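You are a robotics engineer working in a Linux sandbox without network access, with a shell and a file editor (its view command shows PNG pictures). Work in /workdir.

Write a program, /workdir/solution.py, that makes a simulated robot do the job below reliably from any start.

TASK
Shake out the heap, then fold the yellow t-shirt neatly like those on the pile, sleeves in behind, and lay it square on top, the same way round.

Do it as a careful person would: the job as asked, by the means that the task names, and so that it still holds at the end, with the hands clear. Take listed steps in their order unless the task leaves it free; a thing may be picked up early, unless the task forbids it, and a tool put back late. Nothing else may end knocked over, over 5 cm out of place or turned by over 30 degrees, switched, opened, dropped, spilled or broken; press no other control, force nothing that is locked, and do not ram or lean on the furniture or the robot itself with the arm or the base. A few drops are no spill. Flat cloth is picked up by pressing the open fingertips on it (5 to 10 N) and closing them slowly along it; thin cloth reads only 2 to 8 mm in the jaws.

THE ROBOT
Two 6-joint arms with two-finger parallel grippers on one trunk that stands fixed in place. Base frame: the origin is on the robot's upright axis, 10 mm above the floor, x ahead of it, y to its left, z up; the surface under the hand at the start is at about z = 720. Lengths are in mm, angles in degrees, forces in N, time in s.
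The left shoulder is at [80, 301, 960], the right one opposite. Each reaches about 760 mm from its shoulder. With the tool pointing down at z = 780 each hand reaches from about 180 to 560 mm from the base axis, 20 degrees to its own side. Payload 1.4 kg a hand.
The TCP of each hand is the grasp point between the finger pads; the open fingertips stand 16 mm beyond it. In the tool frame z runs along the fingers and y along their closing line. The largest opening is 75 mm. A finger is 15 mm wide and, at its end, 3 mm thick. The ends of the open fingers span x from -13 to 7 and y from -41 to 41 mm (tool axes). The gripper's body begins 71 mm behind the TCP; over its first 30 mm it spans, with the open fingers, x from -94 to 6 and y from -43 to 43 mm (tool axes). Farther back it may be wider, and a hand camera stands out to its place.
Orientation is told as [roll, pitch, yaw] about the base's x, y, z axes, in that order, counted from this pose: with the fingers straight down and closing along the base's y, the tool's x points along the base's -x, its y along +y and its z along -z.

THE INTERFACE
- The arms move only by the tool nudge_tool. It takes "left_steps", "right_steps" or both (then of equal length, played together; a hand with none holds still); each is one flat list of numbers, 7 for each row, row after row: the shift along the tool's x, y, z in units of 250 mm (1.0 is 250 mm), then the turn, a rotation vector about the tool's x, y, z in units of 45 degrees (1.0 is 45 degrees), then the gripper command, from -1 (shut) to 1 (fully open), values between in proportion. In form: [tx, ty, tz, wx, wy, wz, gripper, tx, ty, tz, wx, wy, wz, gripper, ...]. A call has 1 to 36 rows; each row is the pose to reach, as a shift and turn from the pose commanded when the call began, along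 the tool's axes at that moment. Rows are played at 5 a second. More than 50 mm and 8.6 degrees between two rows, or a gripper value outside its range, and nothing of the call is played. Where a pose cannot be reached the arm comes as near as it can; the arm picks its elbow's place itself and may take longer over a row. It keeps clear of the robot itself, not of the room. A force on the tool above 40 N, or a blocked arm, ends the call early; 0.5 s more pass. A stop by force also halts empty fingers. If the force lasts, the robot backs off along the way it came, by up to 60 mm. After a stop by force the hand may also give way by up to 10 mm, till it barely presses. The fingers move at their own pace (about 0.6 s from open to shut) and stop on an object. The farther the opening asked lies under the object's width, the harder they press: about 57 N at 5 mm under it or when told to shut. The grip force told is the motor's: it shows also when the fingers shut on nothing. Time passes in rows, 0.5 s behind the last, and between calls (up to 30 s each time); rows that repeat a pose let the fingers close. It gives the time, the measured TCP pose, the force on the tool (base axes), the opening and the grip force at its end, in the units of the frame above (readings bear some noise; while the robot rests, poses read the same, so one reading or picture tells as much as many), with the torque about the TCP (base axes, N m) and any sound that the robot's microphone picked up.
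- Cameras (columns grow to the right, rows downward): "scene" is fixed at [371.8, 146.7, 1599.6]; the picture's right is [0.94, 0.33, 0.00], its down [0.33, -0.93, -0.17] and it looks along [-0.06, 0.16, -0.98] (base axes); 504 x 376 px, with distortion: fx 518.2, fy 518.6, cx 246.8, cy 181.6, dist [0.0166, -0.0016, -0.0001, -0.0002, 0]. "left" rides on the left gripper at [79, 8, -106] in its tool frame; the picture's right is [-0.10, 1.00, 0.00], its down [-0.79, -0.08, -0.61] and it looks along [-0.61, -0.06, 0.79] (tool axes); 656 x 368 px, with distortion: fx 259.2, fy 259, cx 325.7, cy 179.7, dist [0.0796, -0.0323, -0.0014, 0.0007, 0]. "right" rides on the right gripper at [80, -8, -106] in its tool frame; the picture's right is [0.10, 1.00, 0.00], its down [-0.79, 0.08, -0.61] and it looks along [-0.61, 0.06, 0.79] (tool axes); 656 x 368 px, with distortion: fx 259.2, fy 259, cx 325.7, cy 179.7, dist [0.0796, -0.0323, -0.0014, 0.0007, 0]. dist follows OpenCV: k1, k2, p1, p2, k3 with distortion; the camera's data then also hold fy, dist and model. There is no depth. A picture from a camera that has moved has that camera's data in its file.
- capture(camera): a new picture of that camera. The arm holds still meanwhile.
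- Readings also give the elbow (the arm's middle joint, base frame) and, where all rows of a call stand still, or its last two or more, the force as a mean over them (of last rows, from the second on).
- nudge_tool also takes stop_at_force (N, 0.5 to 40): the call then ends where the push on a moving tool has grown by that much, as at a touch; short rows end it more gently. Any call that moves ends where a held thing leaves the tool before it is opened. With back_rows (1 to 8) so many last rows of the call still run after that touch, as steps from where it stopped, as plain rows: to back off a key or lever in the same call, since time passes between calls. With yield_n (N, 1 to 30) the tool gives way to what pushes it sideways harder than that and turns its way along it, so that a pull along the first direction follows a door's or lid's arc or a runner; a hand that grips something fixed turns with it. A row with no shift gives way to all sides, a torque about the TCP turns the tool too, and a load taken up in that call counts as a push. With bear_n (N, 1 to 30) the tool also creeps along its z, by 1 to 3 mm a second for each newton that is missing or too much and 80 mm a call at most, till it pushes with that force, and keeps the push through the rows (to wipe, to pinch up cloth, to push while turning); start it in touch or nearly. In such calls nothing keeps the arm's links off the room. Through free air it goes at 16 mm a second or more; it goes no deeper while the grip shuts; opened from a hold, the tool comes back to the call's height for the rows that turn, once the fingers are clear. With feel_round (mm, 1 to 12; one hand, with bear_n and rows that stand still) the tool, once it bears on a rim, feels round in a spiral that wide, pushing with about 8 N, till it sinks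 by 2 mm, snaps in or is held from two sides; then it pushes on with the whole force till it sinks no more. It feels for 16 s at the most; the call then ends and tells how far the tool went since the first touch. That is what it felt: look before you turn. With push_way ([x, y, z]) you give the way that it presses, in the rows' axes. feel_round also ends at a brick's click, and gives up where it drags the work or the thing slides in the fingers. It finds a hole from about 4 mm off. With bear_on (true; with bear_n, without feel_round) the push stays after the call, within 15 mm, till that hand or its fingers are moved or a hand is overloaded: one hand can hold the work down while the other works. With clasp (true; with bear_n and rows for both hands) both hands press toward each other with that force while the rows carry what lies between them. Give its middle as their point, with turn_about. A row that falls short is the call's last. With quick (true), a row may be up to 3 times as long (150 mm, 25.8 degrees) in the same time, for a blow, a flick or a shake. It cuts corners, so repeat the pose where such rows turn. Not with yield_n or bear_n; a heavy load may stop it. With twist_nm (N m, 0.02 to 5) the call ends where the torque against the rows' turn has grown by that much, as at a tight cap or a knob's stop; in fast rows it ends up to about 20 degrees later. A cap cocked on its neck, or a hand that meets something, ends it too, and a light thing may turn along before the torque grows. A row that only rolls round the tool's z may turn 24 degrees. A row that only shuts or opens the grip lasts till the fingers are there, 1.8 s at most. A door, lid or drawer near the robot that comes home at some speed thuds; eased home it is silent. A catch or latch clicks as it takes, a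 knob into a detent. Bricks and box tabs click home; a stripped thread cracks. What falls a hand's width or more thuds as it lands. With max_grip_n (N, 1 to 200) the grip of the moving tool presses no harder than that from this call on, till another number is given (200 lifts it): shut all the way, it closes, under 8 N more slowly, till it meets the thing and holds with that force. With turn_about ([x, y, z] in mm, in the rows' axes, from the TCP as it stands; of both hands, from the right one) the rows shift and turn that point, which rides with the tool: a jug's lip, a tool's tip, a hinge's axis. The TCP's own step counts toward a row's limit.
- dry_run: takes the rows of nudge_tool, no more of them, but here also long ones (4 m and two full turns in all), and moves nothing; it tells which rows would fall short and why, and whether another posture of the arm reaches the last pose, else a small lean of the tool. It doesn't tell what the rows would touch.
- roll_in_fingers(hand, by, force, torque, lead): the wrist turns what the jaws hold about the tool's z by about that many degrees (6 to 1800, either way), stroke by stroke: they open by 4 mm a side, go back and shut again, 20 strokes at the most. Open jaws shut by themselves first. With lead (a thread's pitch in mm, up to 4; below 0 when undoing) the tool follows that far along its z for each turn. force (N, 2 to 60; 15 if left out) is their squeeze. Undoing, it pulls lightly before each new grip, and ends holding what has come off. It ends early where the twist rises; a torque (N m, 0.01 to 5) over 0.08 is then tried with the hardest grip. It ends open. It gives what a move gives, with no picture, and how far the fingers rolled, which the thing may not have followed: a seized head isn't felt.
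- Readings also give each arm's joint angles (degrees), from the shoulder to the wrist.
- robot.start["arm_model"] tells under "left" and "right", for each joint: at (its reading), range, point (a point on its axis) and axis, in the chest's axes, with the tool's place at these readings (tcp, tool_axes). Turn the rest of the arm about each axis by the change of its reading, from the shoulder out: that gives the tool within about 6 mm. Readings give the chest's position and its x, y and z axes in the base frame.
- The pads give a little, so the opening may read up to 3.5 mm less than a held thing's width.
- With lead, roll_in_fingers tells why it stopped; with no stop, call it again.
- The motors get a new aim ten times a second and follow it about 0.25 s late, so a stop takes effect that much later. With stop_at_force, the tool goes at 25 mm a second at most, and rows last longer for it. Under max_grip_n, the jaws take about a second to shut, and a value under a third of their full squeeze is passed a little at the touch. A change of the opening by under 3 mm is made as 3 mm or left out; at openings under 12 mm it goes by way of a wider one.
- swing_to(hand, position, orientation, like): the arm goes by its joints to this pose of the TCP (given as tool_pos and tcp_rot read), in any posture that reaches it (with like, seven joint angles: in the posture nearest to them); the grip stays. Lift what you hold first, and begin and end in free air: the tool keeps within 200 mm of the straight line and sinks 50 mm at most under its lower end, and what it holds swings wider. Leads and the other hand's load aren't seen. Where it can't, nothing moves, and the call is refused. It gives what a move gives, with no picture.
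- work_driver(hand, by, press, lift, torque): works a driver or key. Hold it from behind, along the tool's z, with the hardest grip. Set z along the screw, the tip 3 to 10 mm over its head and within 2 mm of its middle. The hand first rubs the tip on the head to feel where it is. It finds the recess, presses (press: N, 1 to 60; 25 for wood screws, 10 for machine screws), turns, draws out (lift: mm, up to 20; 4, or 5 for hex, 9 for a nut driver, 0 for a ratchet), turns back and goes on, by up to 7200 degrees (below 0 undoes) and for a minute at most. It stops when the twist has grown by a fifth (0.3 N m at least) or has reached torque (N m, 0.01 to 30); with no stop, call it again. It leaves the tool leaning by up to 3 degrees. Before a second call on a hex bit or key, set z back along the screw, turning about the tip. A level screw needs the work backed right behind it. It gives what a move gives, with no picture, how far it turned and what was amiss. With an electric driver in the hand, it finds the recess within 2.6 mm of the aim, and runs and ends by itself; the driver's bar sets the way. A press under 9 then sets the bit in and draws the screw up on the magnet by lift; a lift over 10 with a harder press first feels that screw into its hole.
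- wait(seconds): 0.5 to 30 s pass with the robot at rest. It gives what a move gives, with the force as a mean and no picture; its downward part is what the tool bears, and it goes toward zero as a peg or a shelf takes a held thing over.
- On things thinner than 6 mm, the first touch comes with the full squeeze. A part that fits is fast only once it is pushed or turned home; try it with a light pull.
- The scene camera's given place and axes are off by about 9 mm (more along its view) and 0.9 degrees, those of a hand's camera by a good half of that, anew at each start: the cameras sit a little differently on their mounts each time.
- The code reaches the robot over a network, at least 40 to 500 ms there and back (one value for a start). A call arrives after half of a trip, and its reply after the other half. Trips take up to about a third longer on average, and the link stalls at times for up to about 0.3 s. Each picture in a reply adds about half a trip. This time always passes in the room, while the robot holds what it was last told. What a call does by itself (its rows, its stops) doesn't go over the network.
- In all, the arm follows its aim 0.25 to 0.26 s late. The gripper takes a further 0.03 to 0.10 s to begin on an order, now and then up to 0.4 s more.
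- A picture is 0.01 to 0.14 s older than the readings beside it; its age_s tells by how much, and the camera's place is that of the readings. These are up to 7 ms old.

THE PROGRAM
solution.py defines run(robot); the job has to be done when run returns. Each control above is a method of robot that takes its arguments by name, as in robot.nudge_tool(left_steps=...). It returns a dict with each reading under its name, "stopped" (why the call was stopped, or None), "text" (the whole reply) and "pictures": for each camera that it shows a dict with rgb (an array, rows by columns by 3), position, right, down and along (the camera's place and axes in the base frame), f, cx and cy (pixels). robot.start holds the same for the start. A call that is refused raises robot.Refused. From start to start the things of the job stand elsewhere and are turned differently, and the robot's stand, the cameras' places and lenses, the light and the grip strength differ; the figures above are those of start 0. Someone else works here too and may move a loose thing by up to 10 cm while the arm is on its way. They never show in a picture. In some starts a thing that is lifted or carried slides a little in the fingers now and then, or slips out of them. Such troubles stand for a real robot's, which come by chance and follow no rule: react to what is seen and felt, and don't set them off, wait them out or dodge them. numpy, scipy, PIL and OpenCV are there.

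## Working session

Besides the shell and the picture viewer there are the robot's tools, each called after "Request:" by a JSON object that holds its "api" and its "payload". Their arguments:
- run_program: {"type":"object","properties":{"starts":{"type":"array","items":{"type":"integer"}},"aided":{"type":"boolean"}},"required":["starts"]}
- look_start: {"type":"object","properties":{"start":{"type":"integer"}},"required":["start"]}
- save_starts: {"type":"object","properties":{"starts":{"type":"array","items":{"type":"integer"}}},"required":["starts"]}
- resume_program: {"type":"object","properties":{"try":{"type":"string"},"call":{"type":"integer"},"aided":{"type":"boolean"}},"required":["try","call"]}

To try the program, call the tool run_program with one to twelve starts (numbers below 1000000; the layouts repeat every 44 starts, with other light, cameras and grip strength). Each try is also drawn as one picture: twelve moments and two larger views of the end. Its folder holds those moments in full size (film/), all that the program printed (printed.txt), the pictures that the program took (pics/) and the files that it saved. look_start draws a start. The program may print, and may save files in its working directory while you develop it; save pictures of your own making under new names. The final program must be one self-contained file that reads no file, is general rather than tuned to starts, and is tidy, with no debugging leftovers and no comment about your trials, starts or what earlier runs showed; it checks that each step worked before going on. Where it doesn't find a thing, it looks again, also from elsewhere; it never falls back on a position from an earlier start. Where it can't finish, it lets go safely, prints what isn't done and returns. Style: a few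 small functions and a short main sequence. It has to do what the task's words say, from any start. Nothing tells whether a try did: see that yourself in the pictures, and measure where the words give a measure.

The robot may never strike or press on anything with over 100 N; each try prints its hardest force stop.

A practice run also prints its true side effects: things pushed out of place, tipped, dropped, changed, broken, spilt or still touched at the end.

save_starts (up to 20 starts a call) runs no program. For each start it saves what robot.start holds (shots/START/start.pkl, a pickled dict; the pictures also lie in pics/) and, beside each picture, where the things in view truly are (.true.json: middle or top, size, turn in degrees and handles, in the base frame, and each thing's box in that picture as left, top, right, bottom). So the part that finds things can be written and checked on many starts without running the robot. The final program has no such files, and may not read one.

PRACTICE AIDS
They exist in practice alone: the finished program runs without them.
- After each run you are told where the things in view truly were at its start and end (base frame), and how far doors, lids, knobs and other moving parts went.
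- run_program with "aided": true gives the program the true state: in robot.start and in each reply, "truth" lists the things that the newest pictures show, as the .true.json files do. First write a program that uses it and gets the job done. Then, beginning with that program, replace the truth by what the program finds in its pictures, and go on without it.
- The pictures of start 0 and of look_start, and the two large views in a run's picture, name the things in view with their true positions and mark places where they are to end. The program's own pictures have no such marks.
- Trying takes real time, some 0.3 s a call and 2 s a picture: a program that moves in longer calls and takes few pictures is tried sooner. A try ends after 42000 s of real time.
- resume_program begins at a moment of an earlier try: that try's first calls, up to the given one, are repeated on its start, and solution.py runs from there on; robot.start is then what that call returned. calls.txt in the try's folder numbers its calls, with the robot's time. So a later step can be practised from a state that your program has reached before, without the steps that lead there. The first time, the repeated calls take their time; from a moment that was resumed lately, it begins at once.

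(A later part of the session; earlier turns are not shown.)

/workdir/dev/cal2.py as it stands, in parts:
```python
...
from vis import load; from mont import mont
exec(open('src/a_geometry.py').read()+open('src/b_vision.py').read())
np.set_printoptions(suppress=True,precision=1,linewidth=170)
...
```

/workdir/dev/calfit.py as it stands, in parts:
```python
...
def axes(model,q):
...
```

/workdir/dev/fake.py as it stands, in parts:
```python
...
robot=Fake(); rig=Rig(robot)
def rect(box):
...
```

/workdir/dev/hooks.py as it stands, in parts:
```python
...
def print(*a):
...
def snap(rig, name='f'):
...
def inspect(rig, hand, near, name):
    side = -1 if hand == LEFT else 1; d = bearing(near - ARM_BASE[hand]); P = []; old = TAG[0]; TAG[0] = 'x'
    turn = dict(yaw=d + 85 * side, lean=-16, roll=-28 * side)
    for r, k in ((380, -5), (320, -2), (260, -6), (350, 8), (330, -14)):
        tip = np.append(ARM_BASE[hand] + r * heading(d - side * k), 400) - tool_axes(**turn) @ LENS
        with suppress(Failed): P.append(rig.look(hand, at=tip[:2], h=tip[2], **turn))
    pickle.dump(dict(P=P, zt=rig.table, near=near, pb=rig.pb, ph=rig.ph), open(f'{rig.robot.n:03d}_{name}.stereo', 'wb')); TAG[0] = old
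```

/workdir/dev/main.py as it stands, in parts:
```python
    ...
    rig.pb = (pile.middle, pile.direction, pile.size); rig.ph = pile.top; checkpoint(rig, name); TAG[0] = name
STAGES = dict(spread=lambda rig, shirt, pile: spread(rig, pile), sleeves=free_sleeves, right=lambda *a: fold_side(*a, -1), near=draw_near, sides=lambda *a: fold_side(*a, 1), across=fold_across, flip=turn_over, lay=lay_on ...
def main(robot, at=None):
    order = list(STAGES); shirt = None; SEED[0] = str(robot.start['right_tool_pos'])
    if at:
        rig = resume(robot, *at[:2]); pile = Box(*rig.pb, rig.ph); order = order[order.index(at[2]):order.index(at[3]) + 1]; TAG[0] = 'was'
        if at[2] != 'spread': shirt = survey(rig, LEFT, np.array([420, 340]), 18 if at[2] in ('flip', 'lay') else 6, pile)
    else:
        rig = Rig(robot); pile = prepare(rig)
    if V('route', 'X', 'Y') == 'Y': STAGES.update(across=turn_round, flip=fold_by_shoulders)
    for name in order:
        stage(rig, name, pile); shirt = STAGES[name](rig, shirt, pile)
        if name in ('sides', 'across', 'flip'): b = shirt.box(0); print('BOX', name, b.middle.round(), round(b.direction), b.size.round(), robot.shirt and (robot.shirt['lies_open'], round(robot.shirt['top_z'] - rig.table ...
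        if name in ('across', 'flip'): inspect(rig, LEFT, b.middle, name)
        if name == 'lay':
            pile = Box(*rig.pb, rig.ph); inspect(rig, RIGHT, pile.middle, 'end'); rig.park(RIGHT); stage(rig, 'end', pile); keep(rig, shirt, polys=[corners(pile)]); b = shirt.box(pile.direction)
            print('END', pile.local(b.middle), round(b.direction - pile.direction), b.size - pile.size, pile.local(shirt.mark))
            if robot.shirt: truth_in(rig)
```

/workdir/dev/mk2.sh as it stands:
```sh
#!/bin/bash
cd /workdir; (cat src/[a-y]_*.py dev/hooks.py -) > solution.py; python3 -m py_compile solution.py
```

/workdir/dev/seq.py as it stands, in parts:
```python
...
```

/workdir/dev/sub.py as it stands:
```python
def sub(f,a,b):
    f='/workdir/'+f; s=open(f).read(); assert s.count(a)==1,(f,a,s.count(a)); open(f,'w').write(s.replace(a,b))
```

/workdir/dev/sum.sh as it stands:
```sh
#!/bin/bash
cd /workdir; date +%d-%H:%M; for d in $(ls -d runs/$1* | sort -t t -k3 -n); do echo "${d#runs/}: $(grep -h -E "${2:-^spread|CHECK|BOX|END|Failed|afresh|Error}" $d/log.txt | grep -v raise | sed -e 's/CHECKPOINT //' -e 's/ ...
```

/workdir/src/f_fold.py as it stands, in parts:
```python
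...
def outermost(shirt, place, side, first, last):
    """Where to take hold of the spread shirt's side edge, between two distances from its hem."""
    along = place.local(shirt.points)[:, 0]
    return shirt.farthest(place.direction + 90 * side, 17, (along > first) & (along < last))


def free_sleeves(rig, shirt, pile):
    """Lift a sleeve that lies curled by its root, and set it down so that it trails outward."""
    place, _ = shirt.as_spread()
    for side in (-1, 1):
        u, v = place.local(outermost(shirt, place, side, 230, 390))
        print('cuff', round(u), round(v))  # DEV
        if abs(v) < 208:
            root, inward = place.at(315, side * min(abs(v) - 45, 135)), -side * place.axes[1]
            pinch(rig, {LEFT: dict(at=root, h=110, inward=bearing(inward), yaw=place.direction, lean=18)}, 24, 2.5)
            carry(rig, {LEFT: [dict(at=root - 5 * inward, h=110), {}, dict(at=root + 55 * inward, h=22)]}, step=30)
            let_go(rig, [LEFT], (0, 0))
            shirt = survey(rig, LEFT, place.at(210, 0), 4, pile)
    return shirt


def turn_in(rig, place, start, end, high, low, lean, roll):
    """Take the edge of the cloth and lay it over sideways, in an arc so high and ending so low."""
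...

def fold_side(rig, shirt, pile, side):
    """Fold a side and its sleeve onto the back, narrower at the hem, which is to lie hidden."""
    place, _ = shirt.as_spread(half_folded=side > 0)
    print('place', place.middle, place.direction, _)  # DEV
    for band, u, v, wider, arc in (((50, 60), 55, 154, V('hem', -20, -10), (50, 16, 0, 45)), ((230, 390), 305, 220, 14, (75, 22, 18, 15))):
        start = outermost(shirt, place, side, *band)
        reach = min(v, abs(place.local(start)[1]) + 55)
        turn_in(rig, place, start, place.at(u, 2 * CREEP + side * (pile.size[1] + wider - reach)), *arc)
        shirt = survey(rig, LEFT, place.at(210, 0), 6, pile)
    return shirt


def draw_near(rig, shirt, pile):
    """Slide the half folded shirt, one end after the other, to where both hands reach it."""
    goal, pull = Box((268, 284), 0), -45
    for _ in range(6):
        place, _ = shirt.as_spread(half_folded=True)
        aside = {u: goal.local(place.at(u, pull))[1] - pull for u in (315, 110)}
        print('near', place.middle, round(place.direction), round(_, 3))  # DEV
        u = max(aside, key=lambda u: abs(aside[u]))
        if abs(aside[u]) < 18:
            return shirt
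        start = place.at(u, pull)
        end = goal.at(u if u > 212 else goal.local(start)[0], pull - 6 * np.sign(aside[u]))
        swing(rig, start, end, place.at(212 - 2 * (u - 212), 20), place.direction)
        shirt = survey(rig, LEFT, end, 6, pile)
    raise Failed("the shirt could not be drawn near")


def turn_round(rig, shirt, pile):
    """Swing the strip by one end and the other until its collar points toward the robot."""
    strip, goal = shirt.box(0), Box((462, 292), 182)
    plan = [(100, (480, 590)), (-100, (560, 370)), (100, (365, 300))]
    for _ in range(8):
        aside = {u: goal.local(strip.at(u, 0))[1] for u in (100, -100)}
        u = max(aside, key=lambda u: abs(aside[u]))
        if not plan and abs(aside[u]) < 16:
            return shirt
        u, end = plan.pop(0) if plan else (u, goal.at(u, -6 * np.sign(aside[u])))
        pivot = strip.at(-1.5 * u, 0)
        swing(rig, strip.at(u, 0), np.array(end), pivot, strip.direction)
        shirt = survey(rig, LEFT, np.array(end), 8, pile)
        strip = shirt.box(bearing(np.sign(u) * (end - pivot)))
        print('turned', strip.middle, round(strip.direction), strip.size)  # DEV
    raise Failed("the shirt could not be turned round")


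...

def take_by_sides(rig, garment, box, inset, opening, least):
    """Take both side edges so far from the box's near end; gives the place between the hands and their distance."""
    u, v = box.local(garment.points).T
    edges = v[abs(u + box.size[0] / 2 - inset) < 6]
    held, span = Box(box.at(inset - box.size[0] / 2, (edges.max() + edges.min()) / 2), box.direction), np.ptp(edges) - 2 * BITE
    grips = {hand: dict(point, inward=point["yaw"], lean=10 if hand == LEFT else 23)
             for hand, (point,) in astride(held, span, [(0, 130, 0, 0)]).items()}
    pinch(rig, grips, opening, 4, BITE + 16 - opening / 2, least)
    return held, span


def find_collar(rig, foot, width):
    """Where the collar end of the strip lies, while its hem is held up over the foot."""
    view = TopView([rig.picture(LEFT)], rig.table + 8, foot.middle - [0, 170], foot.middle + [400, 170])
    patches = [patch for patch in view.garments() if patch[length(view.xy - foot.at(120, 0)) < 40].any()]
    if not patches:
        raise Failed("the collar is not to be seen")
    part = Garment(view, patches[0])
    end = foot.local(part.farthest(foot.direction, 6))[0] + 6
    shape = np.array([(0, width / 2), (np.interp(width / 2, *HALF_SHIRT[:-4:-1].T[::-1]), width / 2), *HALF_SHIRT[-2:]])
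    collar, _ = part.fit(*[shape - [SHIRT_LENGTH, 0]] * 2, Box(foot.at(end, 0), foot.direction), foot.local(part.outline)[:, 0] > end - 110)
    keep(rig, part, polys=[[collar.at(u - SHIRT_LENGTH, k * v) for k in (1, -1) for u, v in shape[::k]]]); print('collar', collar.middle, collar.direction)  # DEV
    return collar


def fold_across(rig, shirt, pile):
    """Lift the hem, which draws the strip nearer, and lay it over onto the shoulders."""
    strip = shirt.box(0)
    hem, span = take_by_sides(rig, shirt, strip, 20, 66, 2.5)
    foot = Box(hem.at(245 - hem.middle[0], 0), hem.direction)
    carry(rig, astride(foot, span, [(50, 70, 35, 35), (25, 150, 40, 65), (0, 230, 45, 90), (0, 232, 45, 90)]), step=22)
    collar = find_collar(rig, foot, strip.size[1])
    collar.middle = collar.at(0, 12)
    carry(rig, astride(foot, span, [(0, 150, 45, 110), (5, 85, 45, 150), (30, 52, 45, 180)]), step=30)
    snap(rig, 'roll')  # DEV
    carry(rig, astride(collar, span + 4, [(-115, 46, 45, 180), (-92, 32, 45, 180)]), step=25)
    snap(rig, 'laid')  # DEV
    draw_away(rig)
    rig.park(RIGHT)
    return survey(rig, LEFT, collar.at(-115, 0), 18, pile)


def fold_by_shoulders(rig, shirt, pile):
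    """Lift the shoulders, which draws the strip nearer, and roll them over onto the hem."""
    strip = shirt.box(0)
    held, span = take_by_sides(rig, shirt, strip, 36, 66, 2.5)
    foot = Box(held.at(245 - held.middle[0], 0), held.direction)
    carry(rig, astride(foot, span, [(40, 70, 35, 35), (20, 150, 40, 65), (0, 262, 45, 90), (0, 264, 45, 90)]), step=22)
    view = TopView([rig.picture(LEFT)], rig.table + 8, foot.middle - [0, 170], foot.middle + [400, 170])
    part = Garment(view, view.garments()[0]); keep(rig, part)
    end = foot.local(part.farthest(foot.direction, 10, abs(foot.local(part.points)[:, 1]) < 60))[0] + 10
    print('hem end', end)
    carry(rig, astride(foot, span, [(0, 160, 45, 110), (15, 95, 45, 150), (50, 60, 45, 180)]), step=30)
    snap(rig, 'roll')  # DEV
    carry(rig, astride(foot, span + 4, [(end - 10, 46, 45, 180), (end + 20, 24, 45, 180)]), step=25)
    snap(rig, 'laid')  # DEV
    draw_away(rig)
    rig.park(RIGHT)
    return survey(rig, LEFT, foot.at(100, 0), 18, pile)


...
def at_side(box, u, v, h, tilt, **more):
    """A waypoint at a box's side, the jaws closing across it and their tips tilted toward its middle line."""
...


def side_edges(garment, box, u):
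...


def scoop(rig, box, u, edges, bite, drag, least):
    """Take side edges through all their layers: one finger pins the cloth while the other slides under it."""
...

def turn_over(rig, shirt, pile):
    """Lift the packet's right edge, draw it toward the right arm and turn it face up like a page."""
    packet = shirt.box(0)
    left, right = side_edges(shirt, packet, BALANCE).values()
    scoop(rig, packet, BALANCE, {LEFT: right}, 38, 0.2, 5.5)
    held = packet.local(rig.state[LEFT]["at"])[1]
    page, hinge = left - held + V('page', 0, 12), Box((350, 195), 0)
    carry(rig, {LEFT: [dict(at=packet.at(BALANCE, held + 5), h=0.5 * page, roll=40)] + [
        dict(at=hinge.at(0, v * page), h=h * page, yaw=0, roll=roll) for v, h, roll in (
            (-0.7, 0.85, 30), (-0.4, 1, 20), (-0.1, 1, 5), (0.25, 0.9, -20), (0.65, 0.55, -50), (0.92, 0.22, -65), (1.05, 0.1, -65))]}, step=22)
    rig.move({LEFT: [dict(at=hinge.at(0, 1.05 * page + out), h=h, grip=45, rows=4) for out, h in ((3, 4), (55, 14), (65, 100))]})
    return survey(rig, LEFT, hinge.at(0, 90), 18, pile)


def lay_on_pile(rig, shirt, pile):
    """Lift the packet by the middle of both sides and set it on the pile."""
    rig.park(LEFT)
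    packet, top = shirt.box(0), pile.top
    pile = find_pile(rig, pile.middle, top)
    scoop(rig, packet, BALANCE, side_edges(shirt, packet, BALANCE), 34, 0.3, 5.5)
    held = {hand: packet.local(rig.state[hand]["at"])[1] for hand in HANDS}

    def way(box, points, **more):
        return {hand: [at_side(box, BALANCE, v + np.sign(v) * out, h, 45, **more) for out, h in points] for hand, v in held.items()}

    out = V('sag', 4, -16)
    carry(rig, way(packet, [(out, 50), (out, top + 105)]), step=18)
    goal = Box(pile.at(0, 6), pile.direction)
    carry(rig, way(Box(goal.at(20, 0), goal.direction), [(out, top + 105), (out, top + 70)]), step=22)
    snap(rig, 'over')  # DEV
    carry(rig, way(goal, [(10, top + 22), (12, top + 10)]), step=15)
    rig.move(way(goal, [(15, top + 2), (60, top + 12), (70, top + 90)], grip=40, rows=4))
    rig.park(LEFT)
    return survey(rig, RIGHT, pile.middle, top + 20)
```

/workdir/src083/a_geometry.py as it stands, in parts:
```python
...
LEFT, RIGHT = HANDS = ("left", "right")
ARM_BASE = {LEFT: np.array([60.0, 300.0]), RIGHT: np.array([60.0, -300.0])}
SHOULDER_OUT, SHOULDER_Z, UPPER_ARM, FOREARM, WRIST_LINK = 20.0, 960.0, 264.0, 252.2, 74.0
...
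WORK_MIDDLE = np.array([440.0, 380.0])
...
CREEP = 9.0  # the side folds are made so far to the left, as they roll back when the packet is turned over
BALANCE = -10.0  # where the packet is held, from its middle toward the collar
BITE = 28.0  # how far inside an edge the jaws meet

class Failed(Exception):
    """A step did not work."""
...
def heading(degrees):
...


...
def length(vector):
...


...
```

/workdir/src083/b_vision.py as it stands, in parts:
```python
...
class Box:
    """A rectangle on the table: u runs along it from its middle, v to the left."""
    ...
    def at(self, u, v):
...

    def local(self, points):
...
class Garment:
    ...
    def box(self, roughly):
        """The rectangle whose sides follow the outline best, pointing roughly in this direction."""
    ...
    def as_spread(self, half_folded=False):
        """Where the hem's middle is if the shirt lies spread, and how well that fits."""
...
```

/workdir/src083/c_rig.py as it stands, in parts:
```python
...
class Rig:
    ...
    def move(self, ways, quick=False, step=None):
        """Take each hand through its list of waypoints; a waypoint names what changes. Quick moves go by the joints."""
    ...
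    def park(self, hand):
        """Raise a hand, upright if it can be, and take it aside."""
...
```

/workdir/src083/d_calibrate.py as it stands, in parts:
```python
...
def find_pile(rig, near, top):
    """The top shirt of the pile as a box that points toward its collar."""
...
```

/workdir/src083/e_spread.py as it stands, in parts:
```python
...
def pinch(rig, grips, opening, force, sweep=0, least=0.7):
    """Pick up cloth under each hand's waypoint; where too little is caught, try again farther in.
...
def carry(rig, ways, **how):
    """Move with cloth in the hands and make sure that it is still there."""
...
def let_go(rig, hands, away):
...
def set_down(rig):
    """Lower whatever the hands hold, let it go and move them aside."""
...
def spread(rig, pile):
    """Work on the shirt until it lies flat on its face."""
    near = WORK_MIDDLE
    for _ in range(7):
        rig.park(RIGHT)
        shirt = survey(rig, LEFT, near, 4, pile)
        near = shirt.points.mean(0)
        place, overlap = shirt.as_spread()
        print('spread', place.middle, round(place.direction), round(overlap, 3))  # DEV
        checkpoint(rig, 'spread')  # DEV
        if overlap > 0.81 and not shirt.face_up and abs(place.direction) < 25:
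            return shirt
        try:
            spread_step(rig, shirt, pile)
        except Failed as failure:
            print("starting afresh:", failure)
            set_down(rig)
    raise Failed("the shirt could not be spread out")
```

```bash
cd /workdir && cp -r src src084
python3 - <<'E'
import re,sys; sys.path.insert(0,'dev')
from sub import sub
f='src/f_fold.py'; s=open(f).read()
def cut(name,new=''):
    global s
    m=re.search(r'^def '+name+r'\(.*?(?=^def |\Z)',s,re.S|re.M); s=s[:m.start()]+(new.lstrip('\n')+'\n\n' if new else '')+s[m.end():]
for n in ('turn_round','fold_by_shoulders','take_by_sides','astride'): cut(n)
cut('free_sleeves','''
def free_sleeve(rig, shirt, pile):
    """If the left sleeve lies curled, lift it by its root and set it down so that it trails outward."""
    place, _ = shirt.as_spread(half_folded=True)
    reach = place.local(outermost(shirt, place, 1, *SLEEVE_BAND))[1]
    print('cuff', round(reach))  # DEV
    if reach > SLEEVE_OUT:
        return shirt
    root = min(reach - 45, 135)
    pinch(rig, {LEFT: dict(at=place.at(315, root), h=110, inward=place.direction - 90, yaw=place.direction, lean=18)}, 24, 2.5)
    carry(rig, {LEFT: [dict(at=place.at(315, root + 5), h=110), {}, dict(at=place.at(315, root - 55), h=22)]}, step=30)
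    let_go(rig, [LEFT], (0, 0))
    return survey(rig, LEFT, place.at(210, 0), 4, pile)
''')
cut('fold_side','''
def fold_side(rig, shirt, pile, side):
    """Fold a side and its sleeve onto the back, narrower at the hem, which is to lie hidden."""
    place, _ = shirt.as_spread(half_folded=side > 0)
    print('place', place.middle, place.direction, _)  # DEV
    for band, u, v, narrower, arc in (((50, 60), 55, 154, 22, (50, 16, 0, 45)), (SLEEVE_BAND, 305, 220, 0, (75, 22, 18, 15))):
        for _ in range(4):
            start = outermost(shirt, place, side, *band)
            out = side * place.local(start)[1]
            if out < 105:
                break
            try:
                turn_in(rig, place, start, place.at(u, 2 * CREEP + side * (pile.size[1] - narrower - V('narrow', 0, 8) - min(v, out + 55))), *arc)
            except Failed as failure:
                print("trying again:", failure)
                set_down(rig)
            shirt = survey(rig, LEFT, place.at(210, 0), 6, pile)
        else:
            raise Failed("a side of the shirt does not stay folded")
    return shirt
''')
cut('fold_across','''
def fold_across(rig, shirt, pile):
    """Lift the hem, which draws the strip nearer, and roll it over onto the shoulders."""
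    strip = shirt.box(0)
    hem, span = scoop_sides(rig, shirt, strip, 24 - strip.size[0] / 2, V('bite', 32, 44), 0.1, 2.7)
    foot, span = Box(hem.at(248 - hem.middle[0], 0), hem.direction), span + V('taut', 8, 24)
    carry(rig, astride(foot, span, [(50, 70, 35), (25, 150, 65), (0, 230, 90), (0, 232, 90)]), step=22)
    collar = find_collar(rig, foot, strip.size[1])
    collar.middle = collar.at(0, 10)
    carry(rig, astride(foot, span, [(30, 150, 90), (50, 92, 125), (72, 56, 180)]), step=30)
    snap(rig, 'roll')  # DEV
    carry(rig, astride(collar, span, [(-135, 46, 180), (-118, 32, 180)]), step=25)
    snap(rig, 'laid')  # DEV
    draw_away(rig, 20)
    rig.park(RIGHT)
    return survey(rig, LEFT, collar.at(-115, 0), 18, pile)
''')
cut('draw_away','''
def draw_away(rig, opening):
    """Open both hands and draw them off sideways, which flattens the edges that they held."""
    apart = heading(rig.state[LEFT]["yaw"] + 90)
    rig.move({hand: [dict(at=rig.state[hand]["at"] + side * out * apart, h=rig.state[hand]["h"] + up, grip=opening, rows=4)
                     for out, up in ((3, -7), (50, 4), (60, 80))] for hand, side in SIDES.items()})
''')
cut('lay_on_pile','''
def lay_on_pile(rig, shirt, pile):
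    """Lift the packet by the middle of both sides and set it on the pile."""
    rig.park(LEFT)
    top = pile.top
    pile = find_pile(rig, pile.middle, top)
    held, span = scoop_sides(rig, shirt, shirt.box(0), BALANCE, 34, 0.3, 5.5)
    slack = span - V('sag', 28, 55)
    carry(rig, astride(held, slack, [(0, 50, 0), (0, top + 105, 0)]), step=18)
    goal = Box(pile.at(BALANCE, 3), pile.direction)
    carry(rig, astride(goal, slack, [(14, top + 105, 0), (14, top + 70, 0)]), step=22)
    snap(rig, 'over')  # DEV
    carry(rig, astride(goal, span + 20, [(0, top + 22, 0), (0, top + 10, 0)]), step=15)
    draw_away(rig, 40)
    rig.park(LEFT)
    return survey(rig, RIGHT, pile.middle, top + 20)
''')
s=s.replace('def turn_over(','''def scoop_sides(rig, garment, box, u, *how):
    """Take both side edges; gives the place between the hands and their distance."""
    scoop(rig, box, u, side_edges(garment, box, u), *how)
    left, right = (rig.state[hand]["at"] for hand in HANDS)
    return Box((left + right) / 2, box.direction), length(left - right)


def astride(box, span, way):
    """Waypoints for the hands at both sides of a box, from (u, h, flip); flip turns what they hold over its end."""
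    return {hand: [at_side(box, u, side * span / 2, h, 45, spin=side * flip) for u, h, flip in way] for hand, side in SIDES.items()}


def turn_over(''').replace("V('page', 0, 12)","10")
open(f,'w').write(s.rstrip()+'\n\n')
sub('src/a_geometry.py','ARM_BASE = {','SIDES = {LEFT: 1, RIGHT: -1}\nARM_BASE = {')
sub('src/a_geometry.py','BITE = 28.0  # how far inside an edge the jaws meet','SLEEVE_BAND = (230, 390)  # between these distances from the hem lie the sleeves\nSLEEVE_OUT = 208  # a sleeve that can be held so far from the middle line is not curled')
sub('src/e_spread.py','''    near = WORK_MIDDLE
    for _ in range(7):''','''    near, flat = WORK_MIDDLE, 0
    for _ in range(11):''')
sub('src/e_spread.py','''< 25:
            return shirt''','''< 25:
            flat += 1
            print('cuffs', [round(place.local(outermost(shirt, place, k, *SLEEVE_BAND))[1]) for k in (1, -1)], round(place.direction))  # DEV
            if flat > 3 or flat > 1 and place.local(outermost(shirt, place, -1, *SLEEVE_BAND))[1] < -SLEEVE_OUT:
                return shirt''')
sub('dev/main.py',"sleeves=free_sleeves, right=lambda *a: fold_side(*a, -1), ","right=lambda *a: fold_side(*a, -1), sleeves=free_sleeve, ")
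sub('dev/main.py',"    if V('route', 'X', 'Y') == 'Y': STAGES.update(across=turn_round, flip=fold_by_shoulders)\n","")
sub('dev/hooks.py',"((380, -5), (320, -2), (260, -6), (350, 8), (330, -14))","((370, 5), (320, 8), (260, 5), (340, 17), (330, -3))")
sub('dev/hooks.py',"k), 400)","k), 435)")
E
grep -n BITE src/*.py; python3 dev/fake.py <<'E'
robot.verbose=0
survey=lambda *a:None
for pick in (0,-1):
  V=lambda n,*o:o[pick]
  for m,d,w in (((460,280),10,145),((468,287),6,150),((470,287),-3,155),((497,285),-6,140),((458,300),2,140)):
    print('--',pick,m,d,w); rig.park(LEFT); rig.park(RIGHT)
    find_collar=lambda rig,foot,w:Box(foot.at(240,0),foot.direction)
    b=Box(m,d,(420,w))
    try: fold_across(rig,rect(b),None)
    except Failed as e: print(e)
E
```

```text
-- 0 (460, 280) 10 145
rows 10 gap 86@8 camh 182 camx 181 l [262. 319. 808.] lean -0..10 r [287. 176. 808.] lean 0..15
rows 22 gap 72@21 camh 88 camx 181 l [269. 296. 757.] lean -9..0 r [283. 199. 756.] lean -2..0
-- 0 (468, 287) 6 150
rows 10 gap 83@8 camh 177 camx 189 l [273. 342. 808.] lean -0..10 r [288. 193. 808.] lean 4..15
-- 0 (470, 287) -3 155
rows 10 gap 82@8 camh 167 camx 163 l [286. 375. 808.] lean 0..10 r [275. 220. 809.] lean 10..21
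rows 23 gap 83@22 camh 84 camx 179 l [285. 351. 756.] lean -1..0 r [279. 243. 756.] lean -2..9
-- 0 (497, 285) -6 140
rows 10 gap 76@8 camh 148 camx 178 l [317. 374. 808.] lean 0..10 r [299. 232. 809.] lean 10..30
-- 0 (458, 300) 2 140
rows 10 gap 70@9 camh 166 camx 158 l [268. 362. 808.] lean 0..10 r [269. 224. 809.] lean 10..21
rows 25 gap 66@24 camh 87 camx 172 l [270. 339. 757.] lean -4..0 r [272. 247. 756.] lean -6..9
-- -1 (460, 280) 10 145
rows 10 gap 60@8 camh 178 camx 183 l [264. 307. 808.] lean 0..10 r [285. 187. 808.] lean 3..15
rows 22 gap 48@21 camh 87 camx 183 l [271. 284. 757.] lean -8..0 r [281. 211. 756.] lean -2..3
-- -1 (468, 287) 6 150
rows 10 gap 59@8 camh 172 camx 181 l [274. 330. 808.] lean 0..10 r [286. 205. 808.] lean 7..16
-- -1 (470, 287) -3 155
rows 12 gap 65@8 camh 182 camx 160 l [286. 363. 808.] lean 0..10 r [279. 233. 809.] lean -5..25
-- -1 (497, 285) -6 140
rows 10 gap 63@8 camh 140 camx 182 l [316. 362. 808.] lean 0..10 r [300. 244. 809.] lean 10..32
-- -1 (458, 300) 2 140
[275. 238.] is out of the right hand's reach
```

```bash
cd /workdir && cat >> dev/sub.py <<'E'
def cut(f,name,new=''):
    """replace or delete a top-level function"""
    import re
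    s=open(f).read(); m=re.search(r'^def '+name+r'\(.*?(?=^def |^# ---|\Z)',s,re.S|re.M)
    s=s[:m.start()]+(new.strip('\n')+'\n\n\n' if new else '')+s[m.end():]; open(f,'w').write(s.rstrip()+'\n\n')
E
python3 - <<'E'
import re,sys; sys.path.insert(0,'dev')
from sub import sub,cut
f='src/f_fold.py'
cut(f,'scoop_sides'); cut(f,'astride')
sub(f,'def find_collar(','''def astride(box, span, way):
    """Waypoints for the hands at both sides of a box, leaning toward each other, from (u, h, lean, flip).

    flip turns what they hold forward over its end.
    """
    return {hand: [dict(at=box.at(u, side * span / 2), h=h, yaw=box.direction - 90 * side, lean=lean, roll=0,
                        spin=90 + side * flip) for u, h, lean, flip in way] for hand, side in SIDES.items()}


def take_hem(rig, shirt, strip):
    """Take both ends of the strip's hem; gives the place between the hands and their distance."""
    u, bite = 22 - strip.size[0] / 2, V('bite', 28, 38)
    left, right = side_edges(shirt, strip, u).values()
    hem, span = Box(strip.at(u, (left + right) / 2), strip.direction), left - right - 2 * bite
    grips = {hand: dict(point, inward=point["yaw"], lean=10 if hand == LEFT else 23)
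             for hand, (point,) in astride(hem, span, [(0, 130, 0, 0)]).items()}
    pinch(rig, grips, 72, 4, bite - 18, 2.5)
    return hem, span


def find_collar(''')
cut(f,'fold_across','''
def fold_across(rig, shirt, pile):
    """Lift the hem, which draws the strip nearer, and roll it over onto the shoulders."""
    strip = shirt.box(0)
    hem, span = take_hem(rig, shirt, strip)
    foot, span = Box(hem.at(248 - hem.middle[0], 0), hem.direction), span + V('taut', 20, 38)
    carry(rig, astride(foot, span, [(50, 70, 35, 35), (25, 150, 40, 65), (0, 230, 45, 90), (0, 232, 45, 90)]), step=22)
    collar = find_collar(rig, foot, strip.size[1])
    collar.middle = collar.at(0, 10)
    carry(rig, astride(foot, span, [(30, 150, 45, 90), (50, 92, 45, 125), (72, 56, 45, 180)]), step=30)
    snap(rig, 'roll')  # DEV
    carry(rig, astride(collar, span, [(-135, 46, 45, 180), (-118, 32, 45, 180)]), step=25)
    snap(rig, 'laid')  # DEV
    draw_away(rig, collar, 20)
    rig.park(RIGHT)
    return survey(rig, LEFT, collar.at(-115, 0), 18, pile)
''')
cut(f,'draw_away','''
def draw_away(rig, box, opening):
    """Open both hands and draw them off to the sides of a box, which flattens the edges that they held."""
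    rig.move({hand: [dict(at=rig.state[hand]["at"] + side * out * box.axes[1], h=rig.state[hand]["h"] + up, grip=opening, rows=4)
                     for out, up in ((3, -7), (48, 5), (58, 80))] for hand, side in SIDES.items()})
''')
cut(f,'lay_on_pile','''
def lay_on_pile(rig, shirt, pile):
    """Lift the packet by the middle of both sides, slack so that it hangs as a stiff trough, and set it on the pile."""
    def way(box, points):
        return {hand: [at_side(box, BALANCE + u, v + SIDES[hand] * out, h, 45) for u, out, h in points] for hand, v in held.items()}

    rig.park(LEFT)
    packet, top = shirt.box(0), pile.top
    pile = find_pile(rig, pile.middle, top)
    scoop(rig, packet, BALANCE, side_edges(shirt, packet, BALANCE), 34, 0.3, 5.5)
    held = {hand: packet.local(rig.state[hand]["at"])[1] for hand in HANDS}
    out, goal = V('sag', -14, -28), Box(pile.at(0, 3), pile.direction)
    carry(rig, way(packet, [(0, out, 50), (0, out, top + 105)]), step=18)
    carry(rig, way(goal, [(14, out, top + 105), (14, out, top + 70)]), step=22)
    snap(rig, 'over')  # DEV
    carry(rig, way(goal, [(0, 8, top + 22), (0, 10, top + 10)]), step=15)
    draw_away(rig, goal, 40)
    rig.park(LEFT)
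    return survey(rig, RIGHT, pile.middle, top + 20)
''')
E
python3 dev/fake.py <<'E'
robot.verbose=0
survey=lambda *a:None
for pick in (0,-1):
  V=lambda n,*o:o[pick]
  for m,d,w in (((460,280),10,135),((468,287),6,150),((470,287),-3,155),((497,285),-6,140),((458,300),2,140)):
    print('--',pick,m,d,w); rig.park(LEFT); rig.park(RIGHT)
    find_collar=lambda rig,foot,w:Box(foot.at(240,0),foot.direction)
    b=Box(m,d,(420,w))
    try: fold_across(rig,rect(b),None)
    except Failed as e: print(e)
  for p,d in (((305,-72),-17),((362,49),-26),((322,-106),23),((425,-211),31)):
    print('-- lay',p,d); rig.park(LEFT); rig.park(RIGHT); pile=Box(p,d,(212,179),42); find_pile=lambda *a:pile
    try: lay_on_pile(rig,rect(Box((360,280),-2,(235,180))),pile)
    except Failed as e: print(e)
E
```

```text
-- 0 (460, 280) 10 135
rows 12 gap 73@11 camh 165 camx 183 l [264. 298. 797.] lean 0..10 r [288. 193. 804.] lean 5..16
rows 19 gap 36@18 camh 82 camx 183 l [267. 284. 758.] lean -1..-0 r [287. 203. 757.] lean 5..6
-- 0 (468, 287) 6 150
-- 0 (470, 287) -3 155
-- 0 (497, 285) -6 140
-- 0 (458, 300) 2 140
rows 12 gap 81@10 camh 171 camx 187 l [266. 347. 797.] lean -0..10 r [276. 236. 804.] lean 0..16
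rows 19 gap 67@18 camh 85 camx 187 l [268. 339. 757.] lean -0..-0 r [276. 246. 757.] lean 0..2
-- lay (305, -72) -17
rows 6 gap 93@0 camh 138 camx 182 l [316.   9. 793.] lean -0..0 r [ 274. -139.  796.] lean -11..-0
rows 12 gap 131@0 camh 140 camx 157 l [333.  64. 887.] lean -0..0 r [ 254. -193.  887.] lean -12..-0
-- lay (362, 49) -26
rows 6 gap 518@1 camh 263 camx 176 r [ 284. -480.  987.] lean -5..10
rows 12 gap 132@0 camh 140 camx 189 l [411. 179. 887.] lean -0..0 r [293. -63. 887.] lean -3..-0
-- lay (322, -106) 23
rows 6 gap 93@0 camh 138 camx 186 l [282. -36. 795.] lean -11..-0 r [ 339. -178.  793.] lean -0..-0
rows 12 gap 131@0 camh 140 camx 154 l [256.  16. 887.] lean -12..-0 r [ 361. -232.  887.] lean -0..-0
rows 10 gap 214@1 camh 255 camx 183 l [227. 635. 967.] lean -2..10
-- lay (425, -211) 31
-- -1 (460, 280) 10 135
rows 12 gap 73@11 camh 165 camx 183 l [264. 298. 797.] lean -0..10 r [288. 193. 804.] lean 5..16
rows 19 gap 19@18 camh 82 camx 183 l [268. 274. 758.] lean -1..-0 r [285. 212. 757.] lean 4..6
-- -1 (468, 287) 6 150
-- -1 (470, 287) -3 155
-- -1 (497, 285) -6 140
-- -1 (458, 300) 2 140
rows 12 gap 81@10 camh 171 camx 187 l [266. 347. 797.] lean -0..10 r [276. 236. 804.] lean 0..16
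rows 19 gap 46@18 camh 84 camx 187 l [268. 329. 757.] lean -0..-0 r [275. 256. 757.] lean 0..2
-- lay (305, -72) -17
rows 6 gap 69@0 camh 138 camx 184 l [316.   9. 793.] lean -0..-0 r [ 274. -139.  796.] lean -11..-0
rows 12 gap 131@0 camh 140 camx 157 l [333.  64. 887.] lean -0..-0 r [ 254. -193.  887.] lean -12..-0
-- lay (362, 49) -26
rows 6 gap 518@1 camh 263 camx 176 r [ 284. -480.  987.] lean -5..10
rows 12 gap 132@0 camh 140 camx 189 l [411. 179. 887.] lean -0..-0 r [293. -63. 887.] lean -3..-0
-- lay (322, -106) 23
rows 6 gap 69@0 camh 138 camx 188 l [282. -36. 795.] lean -11..-0 r [ 339. -178.  793.] lean -0..-0
rows 12 gap 131@0 camh 140 camx 154 l [256.  16. 887.] lean -12..-0 r [ 361. -232.  887.] lean -0..-0
rows 10 gap 214@1 camh 255 camx 183 l [227. 635. 967.] lean -2..10
-- lay (425, -211) 31
```

```bash
cd /workdir && sed -i 's/goal, pull = Box((268, 284), 0), -45/goal, pull = Box((274, 284), 0), -45/' src/f_fold.py && dev/mk2.sh < dev/main.py && python3 -m pyflakes solution.py | head
```

```text
python3.13: No module named pyflakes
```

Request:
{"api": "run_program", "payload": {"starts": [0,1,5,6,8,9,12,13,16,15,18,19], "aided": true}}

```text
start 0: the program ran to its end; ended at 414 s after 260 calls; force stops 0; side effects: gift tee is still touched; picture: runs/085_start0/film.png
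truly, at the start (base frame, mm): yellow t-shirt middle [441.0, 305.0, 752.0], its own corners (two of the hem, then the upper outer ends) [[438.0, 384.0, 722.0], [445.0, 312.0, 722.0], [341.0, 258.0, 721.0], [519.0, 358.0, 721.0]], the middle of its top edge [416.0, 222.0, 725.0], 20% lying open; folded yellow t-shirt middle [356.0, -78.0, 752.0], turned -105.0 degrees; folded yellow t-shirt middle [366.0, -79.0, 730.0], turned -108.0 degrees
truly, at the end (base frame, mm): yellow t-shirt middle [460.0, 302.0, 733.0], its own corners (two of the hem, then the upper outer ends) [[274.0, 302.0, 730.0], [260.0, 283.0, 744.0], [554.0, 296.0, 731.0], [513.0, 334.0, 751.0]], the middle of its top edge [628.0, 311.0, 744.0], 35% lying open; folded yellow t-shirt middle [366.0, -79.0, 730.0], turned -108.0 degrees; folded yellow t-shirt middle [356.0, -78.0, 752.0], turned -105.0 degrees
CRASH

start 1: the program ran to its end; ended at 402 s after 253 calls; force stops 0; side effects: none; picture: runs/085_start1/film.png
truly, at the start (base frame, mm): yellow t-shirt middle [437.0, 291.0, 756.0], its own corners (two of the hem, then the upper outer ends) [[437.0, 370.0, 726.0], [442.0, 298.0, 726.0], [336.0, 248.0, 726.0], [517.0, 341.0, 726.0]], the middle of its top edge [409.0, 209.0, 730.0], 20% lying open; folded yellow t-shirt middle [367.0, -92.0, 756.0], turned -95.0 degrees; folded yellow t-shirt middle [377.0, -91.0, 735.0], turned -97.0 degrees
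truly, at the end (base frame, mm): yellow t-shirt middle [416.0, 450.0, 732.0], its own corners (two of the hem, then the upper outer ends) [[481.0, 188.0, 732.0], [303.0, 415.0, 736.0], [512.0, 706.0, 736.0], [264.0, 320.0, 726.0]], the middle of its top edge [333.0, 572.0, 726.0], 57% lying open; folded yellow t-shirt middle [377.0, -91.0, 735.0], turned -97.0 degrees; folded yellow t-shirt middle [367.0, -92.0, 756.0], turned -95.0 degrees; laundry basket middle [683.0, -83.0, 767.0], turned -98.0 degrees
CRASH

start 5: the program ran to its end; ended at 368 s after 266 calls; force stops 0; side effects: none; picture: runs/085_start5/film.png
truly, at the start (base frame, mm): yellow t-shirt middle [407.0, 230.0, 769.0], its own corners (two of the hem, then the upper outer ends) [[403.0, 309.0, 739.0], [412.0, 237.0, 739.0], [309.0, 182.0, 739.0], [484.0, 285.0, 739.0]], the middle of its top edge [384.0, 147.0, 743.0], 20% lying open; folded yellow t-shirt middle [347.0, -103.0, 769.0], turned -89.0 degrees; folded yellow t-shirt middle [357.0, -99.0, 748.0], turned -91.0 degrees
truly, at the end (base frame, mm): yellow t-shirt middle [471.0, 318.0, 744.0], its own corners (two of the hem, then the upper outer ends) [[269.0, 284.0, 754.0], [232.0, 387.0, 740.0], [524.0, 515.0, 749.0], [559.0, 364.0, 754.0]], the middle of its top edge [668.0, 312.0, 739.0], 66% lying open; folded yellow t-shirt middle [347.0, -103.0, 769.0], turned -89.0 degrees
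CRASH

start 6: the program ran to its end; ended at 404 s after 248 calls; force stops 0; side effects: none; picture: runs/085_start6/film.png
truly, at the start (base frame, mm): yellow t-shirt middle [460.0, 333.0, 769.0], its own corners (two of the hem, then the upper outer ends) [[453.0, 412.0, 739.0], [464.0, 340.0, 739.0], [363.0, 282.0, 738.0], [535.0, 390.0, 738.0]], the middle of its top edge [439.0, 249.0, 742.0], 20% lying open; folded yellow t-shirt middle [385.0, -64.0, 769.0], turned -95.0 degrees; folded yellow t-shirt middle [395.0, -67.0, 747.0], turned -97.0 degrees
truly, at the end (base frame, mm): yellow t-shirt middle [402.0, 460.0, 746.0], its own corners (two of the hem, then the upper outer ends) [[471.0, 201.0, 749.0], [300.0, 425.0, 753.0], [492.0, 717.0, 742.0], [241.0, 330.0, 745.0]], the middle of its top edge [311.0, 582.0, 739.0], 59% lying open; folded yellow t-shirt middle [395.0, -67.0, 747.0], turned -97.0 degrees; folded yellow t-shirt middle [385.0, -64.0, 769.0], turned -95.0 degrees; laundry basket middle [725.0, 10.0, 780.0], turned -83.0 degrees
CRASH

start 8: the program ran to its end; ended at 358 s after 241 calls; force stops 0; side effects: none; picture: runs/085_start8/film.png
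truly, at the start (base frame, mm): yellow t-shirt middle [431.0, 269.0, 753.0], its own corners (two of the hem, then the upper outer ends) [[432.0, 349.0, 723.0], [436.0, 276.0, 722.0], [330.0, 226.0, 722.0], [512.0, 319.0, 722.0]], the middle of its top edge [404.0, 187.0, 726.0], 20% lying open; folded yellow t-shirt middle [322.0, -106.0, 752.0], turned -67.0 degrees; folded yellow t-shirt middle [329.0, -102.0, 731.0], turned -69.0 degrees
truly, at the end (base frame, mm): yellow t-shirt middle [416.0, 456.0, 728.0], its own corners (two of the hem, then the upper outer ends) [[426.0, 218.0, 723.0], [304.0, 425.0, 738.0], [496.0, 715.0, 732.0], [269.0, 317.0, 729.0]], the middle of its top edge [314.0, 571.0, 723.0], 59% lying open; folded yellow t-shirt middle [329.0, -102.0, 731.0], turned -69.0 degrees; folded yellow t-shirt middle [322.0, -106.0, 752.0], turned -67.0 degrees; laundry basket middle [674.0, -84.0, 764.0], turned -100.0 degrees
CRASH

start 9: the program ran to its end; ended at 379 s after 241 calls; force stops 1, the hardest at 40 N; side effects: gift tee is still touched; picture: runs/085_start9/film.png
truly, at the start (base frame, mm): yellow t-shirt middle [476.0, 313.0, 764.0], its own corners (two of the hem, then the upper outer ends) [[478.0, 234.0, 733.0], [472.0, 306.0, 733.0], [576.0, 358.0, 733.0], [397.0, 261.0, 733.0]], the middle of its top edge [502.0, 396.0, 737.0], 20% lying open; folded yellow t-shirt middle [403.0, -84.0, 763.0], turned -103.0 degrees; folded yellow t-shirt middle [413.0, -87.0, 742.0], turned -106.0 degrees
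truly, at the end (base frame, mm): yellow t-shirt middle [512.0, 284.0, 742.0], its own corners (two of the hem, then the upper outer ends) [[310.0, 185.0, 735.0], [353.0, 313.0, 751.0], [578.0, 256.0, 772.0], [592.0, 256.0, 750.0]], the middle of its top edge [686.0, 215.0, 735.0], 45% lying open; folded yellow t-shirt middle [413.0, -87.0, 742.0], turned -106.0 degrees; folded yellow t-shirt middle [403.0, -84.0, 763.0], turned -103.0 degrees
CRASH

start 12: the program ran to its end; ended at 438 s after 286 calls; force stops 0; side effects: none; picture: runs/085_start12/film.png
truly, at the start (base frame, mm): yellow t-shirt middle [444.0, 323.0, 752.0], its own corners (two of the hem, then the upper outer ends) [[447.0, 244.0, 722.0], [439.0, 316.0, 722.0], [542.0, 372.0, 722.0], [366.0, 270.0, 722.0]], the middle of its top edge [467.0, 407.0, 725.0], 20% lying open; folded yellow t-shirt middle [362.0, 49.0, 752.0], turned -116.0 degrees; folded yellow t-shirt middle [371.0, 53.0, 730.0], turned -119.0 degrees
truly, at the end (base frame, mm): yellow t-shirt middle [346.0, 53.0, 781.0], its own corners (two of the hem, then the upper outer ends) [[389.0, 90.0, 779.0], [370.0, -7.0, 782.0], [407.0, 90.0, 777.0], [362.0, -18.0, 798.0]], the middle of its top edge [442.0, 5.0, 765.0], 25% lying open

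start 13: the program ran to its end; ended at 415 s after 288 calls; force stops 0; side effects: none; picture: runs/085_start13/film.png
truly, at the start (base frame, mm): yellow t-shirt middle [456.0, 337.0, 760.0], its own corners (two of the hem, then the upper outer ends) [[460.0, 258.0, 730.0], [451.0, 330.0, 730.0], [554.0, 386.0, 730.0], [379.0, 283.0, 730.0]], the middle of its top edge [479.0, 421.0, 734.0], 20% lying open; folded yellow t-shirt middle [386.0, 31.0, 760.0], turned -104.0 degrees; folded yellow t-shirt middle [396.0, 30.0, 739.0], turned -107.0 degrees
truly, at the end (base frame, mm): yellow t-shirt middle [374.0, 43.0, 788.0], its own corners (two of the hem, then the upper outer ends) [[392.0, 81.0, 779.0], [372.0, -12.0, 785.0], [413.0, 72.0, 783.0], [397.0, -18.0, 801.0]], the middle of its top edge [485.0, 17.0, 772.0], 25% lying open

start 16: the program ran to its end; ended at 470 s after 271 calls; force stops 0; side effects: none; picture: runs/085_start16/film.png
truly, at the start (base frame, mm): yellow t-shirt middle [422.0, 298.0, 760.0], its own corners (two of the hem, then the upper outer ends) [[428.0, 219.0, 730.0], [418.0, 291.0, 730.0], [519.0, 350.0, 729.0], [346.0, 242.0, 729.0]], the middle of its top edge [442.0, 383.0, 733.0], 20% lying open; folded yellow t-shirt middle [425.0, -104.0, 759.0], turned -74.0 degrees; folded yellow t-shirt middle [435.0, -91.0, 738.0], turned -76.0 degrees
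truly, at the end (base frame, mm): yellow t-shirt middle [459.0, 444.0, 738.0], its own corners (two of the hem, then the upper outer ends) [[320.0, 420.0, 758.0], [282.0, 539.0, 730.0], [596.0, 504.0, 750.0], [518.0, 419.0, 753.0]], the middle of its top edge [653.0, 397.0, 730.0], 49% lying open
CRASH

start 15: the program ran to its end; ended at 381 s after 262 calls; force stops 0; side effects: none; picture: runs/085_start15/film.png
truly, at the start (base frame, mm): yellow t-shirt middle [413.0, 278.0, 755.0], its own corners (two of the hem, then the upper outer ends) [[410.0, 357.0, 725.0], [418.0, 284.0, 725.0], [314.0, 230.0, 724.0], [491.0, 331.0, 724.0]], the middle of its top edge [389.0, 194.0, 728.0], 20% lying open; folded yellow t-shirt middle [303.0, -72.0, 755.0], turned -107.0 degrees; folded yellow t-shirt middle [313.0, -71.0, 733.0], turned -110.0 degrees
truly, at the end (base frame, mm): yellow t-shirt middle [507.0, 310.0, 731.0], its own corners (two of the hem, then the upper outer ends) [[280.0, 291.0, 742.0], [308.0, 431.0, 725.0], [640.0, 390.0, 741.0], [602.0, 277.0, 761.0]], the middle of its top edge [704.0, 286.0, 725.0], 52% lying open; folded yellow t-shirt middle [303.0, -72.0, 755.0], turned -107.0 degrees; folded yellow t-shirt middle [313.0, -71.0, 733.0], turned -110.0 degrees; laundry basket middle [661.0, -35.0, 766.0], turned -92.0 degrees
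CRASH

start 18: the program ran to its end; ended at 365 s after 243 calls; force stops 0; side effects: none; picture: runs/085_start18/film.png
truly, at the start (base frame, mm): yellow t-shirt middle [384.0, 325.0, 766.0], its own corners (two of the hem, then the upper outer ends) [[394.0, 247.0, 736.0], [380.0, 318.0, 735.0], [478.0, 381.0, 735.0], [311.0, 265.0, 735.0]], the middle of its top edge [400.0, 410.0, 739.0], 20% lying open; folded yellow t-shirt middle [350.0, 23.0, 765.0], turned -109.0 degrees; folded yellow t-shirt middle [358.0, 28.0, 744.0], turned -112.0 degrees; laundry basket middle [659.0, -27.0, 777.0], turned -86.0 degrees
truly, at the end (base frame, mm): yellow t-shirt middle [442.0, 460.0, 740.0], its own corners (two of the hem, then the upper outer ends) [[331.0, 479.0, 735.0], [531.0, 723.0, 739.0], [245.0, 562.0, 735.0], [547.0, 222.0, 741.0]], the middle of its top edge [346.0, 322.0, 736.0], 64% lying open; folded yellow t-shirt middle [350.0, 23.0, 765.0], turned -109.0 degrees; folded yellow t-shirt middle [358.0, 28.0, 744.0], turned -112.0 degrees; laundry basket middle [659.0, -27.0, 777.0], turned -86.0 degrees
CRASH

start 19: the program ran to its end; ended at 549 s after 309 calls; force stops 0; side effects: none; picture: runs/085_start19/film.png
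truly, at the start (base frame, mm): yellow t-shirt middle [468.0, 332.0, 754.0], its own corners (two of the hem, then the upper outer ends) [[472.0, 253.0, 724.0], [464.0, 325.0, 724.0], [567.0, 381.0, 723.0], [391.0, 278.0, 723.0]], the middle of its top edge [492.0, 416.0, 727.0], 20% lying open; folded yellow t-shirt middle [382.0, -12.0, 753.0], turned -74.0 degrees; folded yellow t-shirt middle [391.0, -1.0, 732.0], turned -76.0 degrees
truly, at the end (base frame, mm): yellow t-shirt middle [371.0, -17.0, 782.0], its own corners (two of the hem, then the upper outer ends) [[375.0, -25.0, 788.0], [398.0, -66.0, 770.0], [439.0, -56.0, 775.0], [417.0, -54.0, 799.0]], the middle of its top edge [475.0, 5.0, 771.0], 24% lying open
```

```bash
cd /workdir && W=75 dev/sum.sh 085 '^cuff|VAR|BOX|Failed|afresh|again|Error|^END' | sed 's/VAR //g;s/BOX //g'
```

```text
04-14:04
085_start0: cuffs [160, -222] -1;cuffs [169, -214] -1;narrow 8;cuff 164;sides [462. 291.] 7 [401. 144.] (0.38, 59);bite 28;Failed: the cloth was not caught;
085_start1: cuffs [125, -221] 1;cuffs [117, -200] 1;Failed: the shirt could not be spread out;
085_start5: cuffs [200, -193] -4;cuffs [183, -212] -6;narrow 8;cuff 182;Failed: the shirt could not be drawn near;
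085_start6: Failed: the shirt could not be spread out;
085_start8: cuffs [198, -186] 0;cuffs [199, -157] -5;Failed: the shirt could not be spread out;
085_start9: cuffs [159, -194] -1;cuffs [166, -170] -6;cuffs [161, -173] -8;cuffs [159, -170] -8;narrow 0;cuff 135;sides [487. 285.] -4 [400. 170.] (0.47, 36);bite 28;Failed: stopped in row 15 (right hand): the force on the tool passed its li;
085_start12: cuffs [198, -227] -2;cuffs [194, -229] -4;narrow 8;cuff 188;sides [473. 285.] 5 [420. 157.] (0.45, 41);bite 38;taut 20;across [377. 299.] 3 [249. 164.] (0.3, 56);flip [363. 277.] -8 [230. 162.] (0.27, 50);sag -14;END [-2.3 -2.8] 1 [-8.7 0.7] [-11.1 -8. ];
085_start13: cuffs [172, -215] -2;cuffs [214, -210] -1;narrow 8;cuff 216;sides [465. 283.] 7 [421. 160.] (0.45, 41);bite 38;taut 20;across [362. 296.] 8 [252. 171.] (0.3, 70);flip [358. 277.] -5 [234. 171.] (0.28, 58);sag -14;END [-1.1 2.9] -1 [-4.5 10.3] [-13.5 26.3];
085_start15: cuffs [136, -218] 1;cuffs [117, -213] 1;narrow 8;cuff 137;Failed: the shirt could not be drawn near;
085_start16: cuffs [161, -224] -5;cuffs [134, -186] -6;cuffs [122, -205] -3;cuffs [113, -209] 0;narrow 8;cuff 155;Failed: the shirt could not be drawn near;
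085_start18: starting afresh: right hand out of reach, approached as far as the arm can;Failed: the shirt could not be spread out;
085_start19: cuffs [145, -214] -3;cuffs [141, -214] -3;narrow 8;cuff 130;sides [455. 285.] 2 [395. 160.] (0.42, 45);bite 28;taut 20;across [333. 310.] 2 [235. 170.] (0.28, 54);flip [352. 267.] -7 [214. 169.] (0.25, 47);sag -14;END [-2.3 0.4] -1 [-7.7 -6. ] [-12.8 3.5];
```

```bash
cd /workdir && python3 dev/seq.py 085 spread 1,6,8,18,9,16 8 3.4; for s in 1 6 18; do grep -E '^(opened|spread|starting)' runs/085_start$s/log.txt | head -14 | cut -c1-60 | tr '\n' ';'; echo; done; grep -B3 afresh runs/085_start18/log.txt | cut -c1-300
```

```text
spread [530.3 388.6] -545 0.167;opened False 76 78 [346. 244.] 124;spread [236.9 427.1] 10 0.679;opened True 282 100 [282. 288.] 8;spread [267.2 469.4] 5 0.634;opened False 272 92 [300. 332.] 46;spread [140.5 489. ] -5 0.621;opened True 273 82 [262. 340.] 14;spread [242.6 411.9] 1 0.864;opened True 248 91 [260. 296.] 21;spread [247.2 411.2] 1 0.858;opened False 234 89 [260. 294.] 43;spread [140.3 484.2] 3 0.518;opened False 309 70 [284. 398.] 112;
spread [385.9 306.2] -395 0.182;opened False 78 72 [388. 274.] 104;spread [251.9 413.2] 10 0.697;opened True 280 100 [298. 278.] 8;spread [219.6 445.1] 2 0.701;opened False 281 81 [274. 312.] 235;spread [266.6 457.4] -6 0.632;opened False 280 78 [268. 314.] 242;spread [220.6 488.2] -2 0.462;opened False 405 60 [292. 346.] 30;spread [205.8 497.4] -6 0.458;opened False 409 59 [292. 344.] 29;spread [195.2 459.6] 1 0.515;opened False 299 69 [276. 324.] 152;
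spread [116.1 331.6] 53 0.015;opened False 87 83 [298. 260.] 119;spread [257.4 447.4] 5 0.656;opened True 276 93 [288. 312.] 6;starting afresh: right hand out of reach, approached as far ;spread [141.8 402.4] -10 0.65;opened False 314 90 [268. 196.] 17;spread [202.5 403. ] 4 0.59;opened False 198 108 [346. 352.] 221;spread [282. 412.] 3 0.532;opened False 346 110 [406. 230.] 45;spread [191.8 403.1] 7 0.629;opened False 202 106 [292. 354.] 288;spread [234.7 414.1] 3 0.561;
[102 t=119 w=350] L [270 585   9] l-1 e[-2 -3 -3] g2.8 R [287 315  18] l40 e[-1  3  0] g2.8 
[103 t=123 w=403] L [260 546 492] l75 e[ 0 -1 -7] g2.8 R [258 266 497] l79 e[-2  1 -2] g2.8 
[104 t=125 w=435] L [474 525 230] l58 e[206 -42 222] g2.8 R [491 252 247] l63 e[222 -34 235] g2.8  right hand out of reach, approached as far as the arm can: row 6 (row 6: the arm is stretched; short by 11.0 mm and 2.0 degrees)
starting afresh: right hand out of reach, approached as far as the arm can
```

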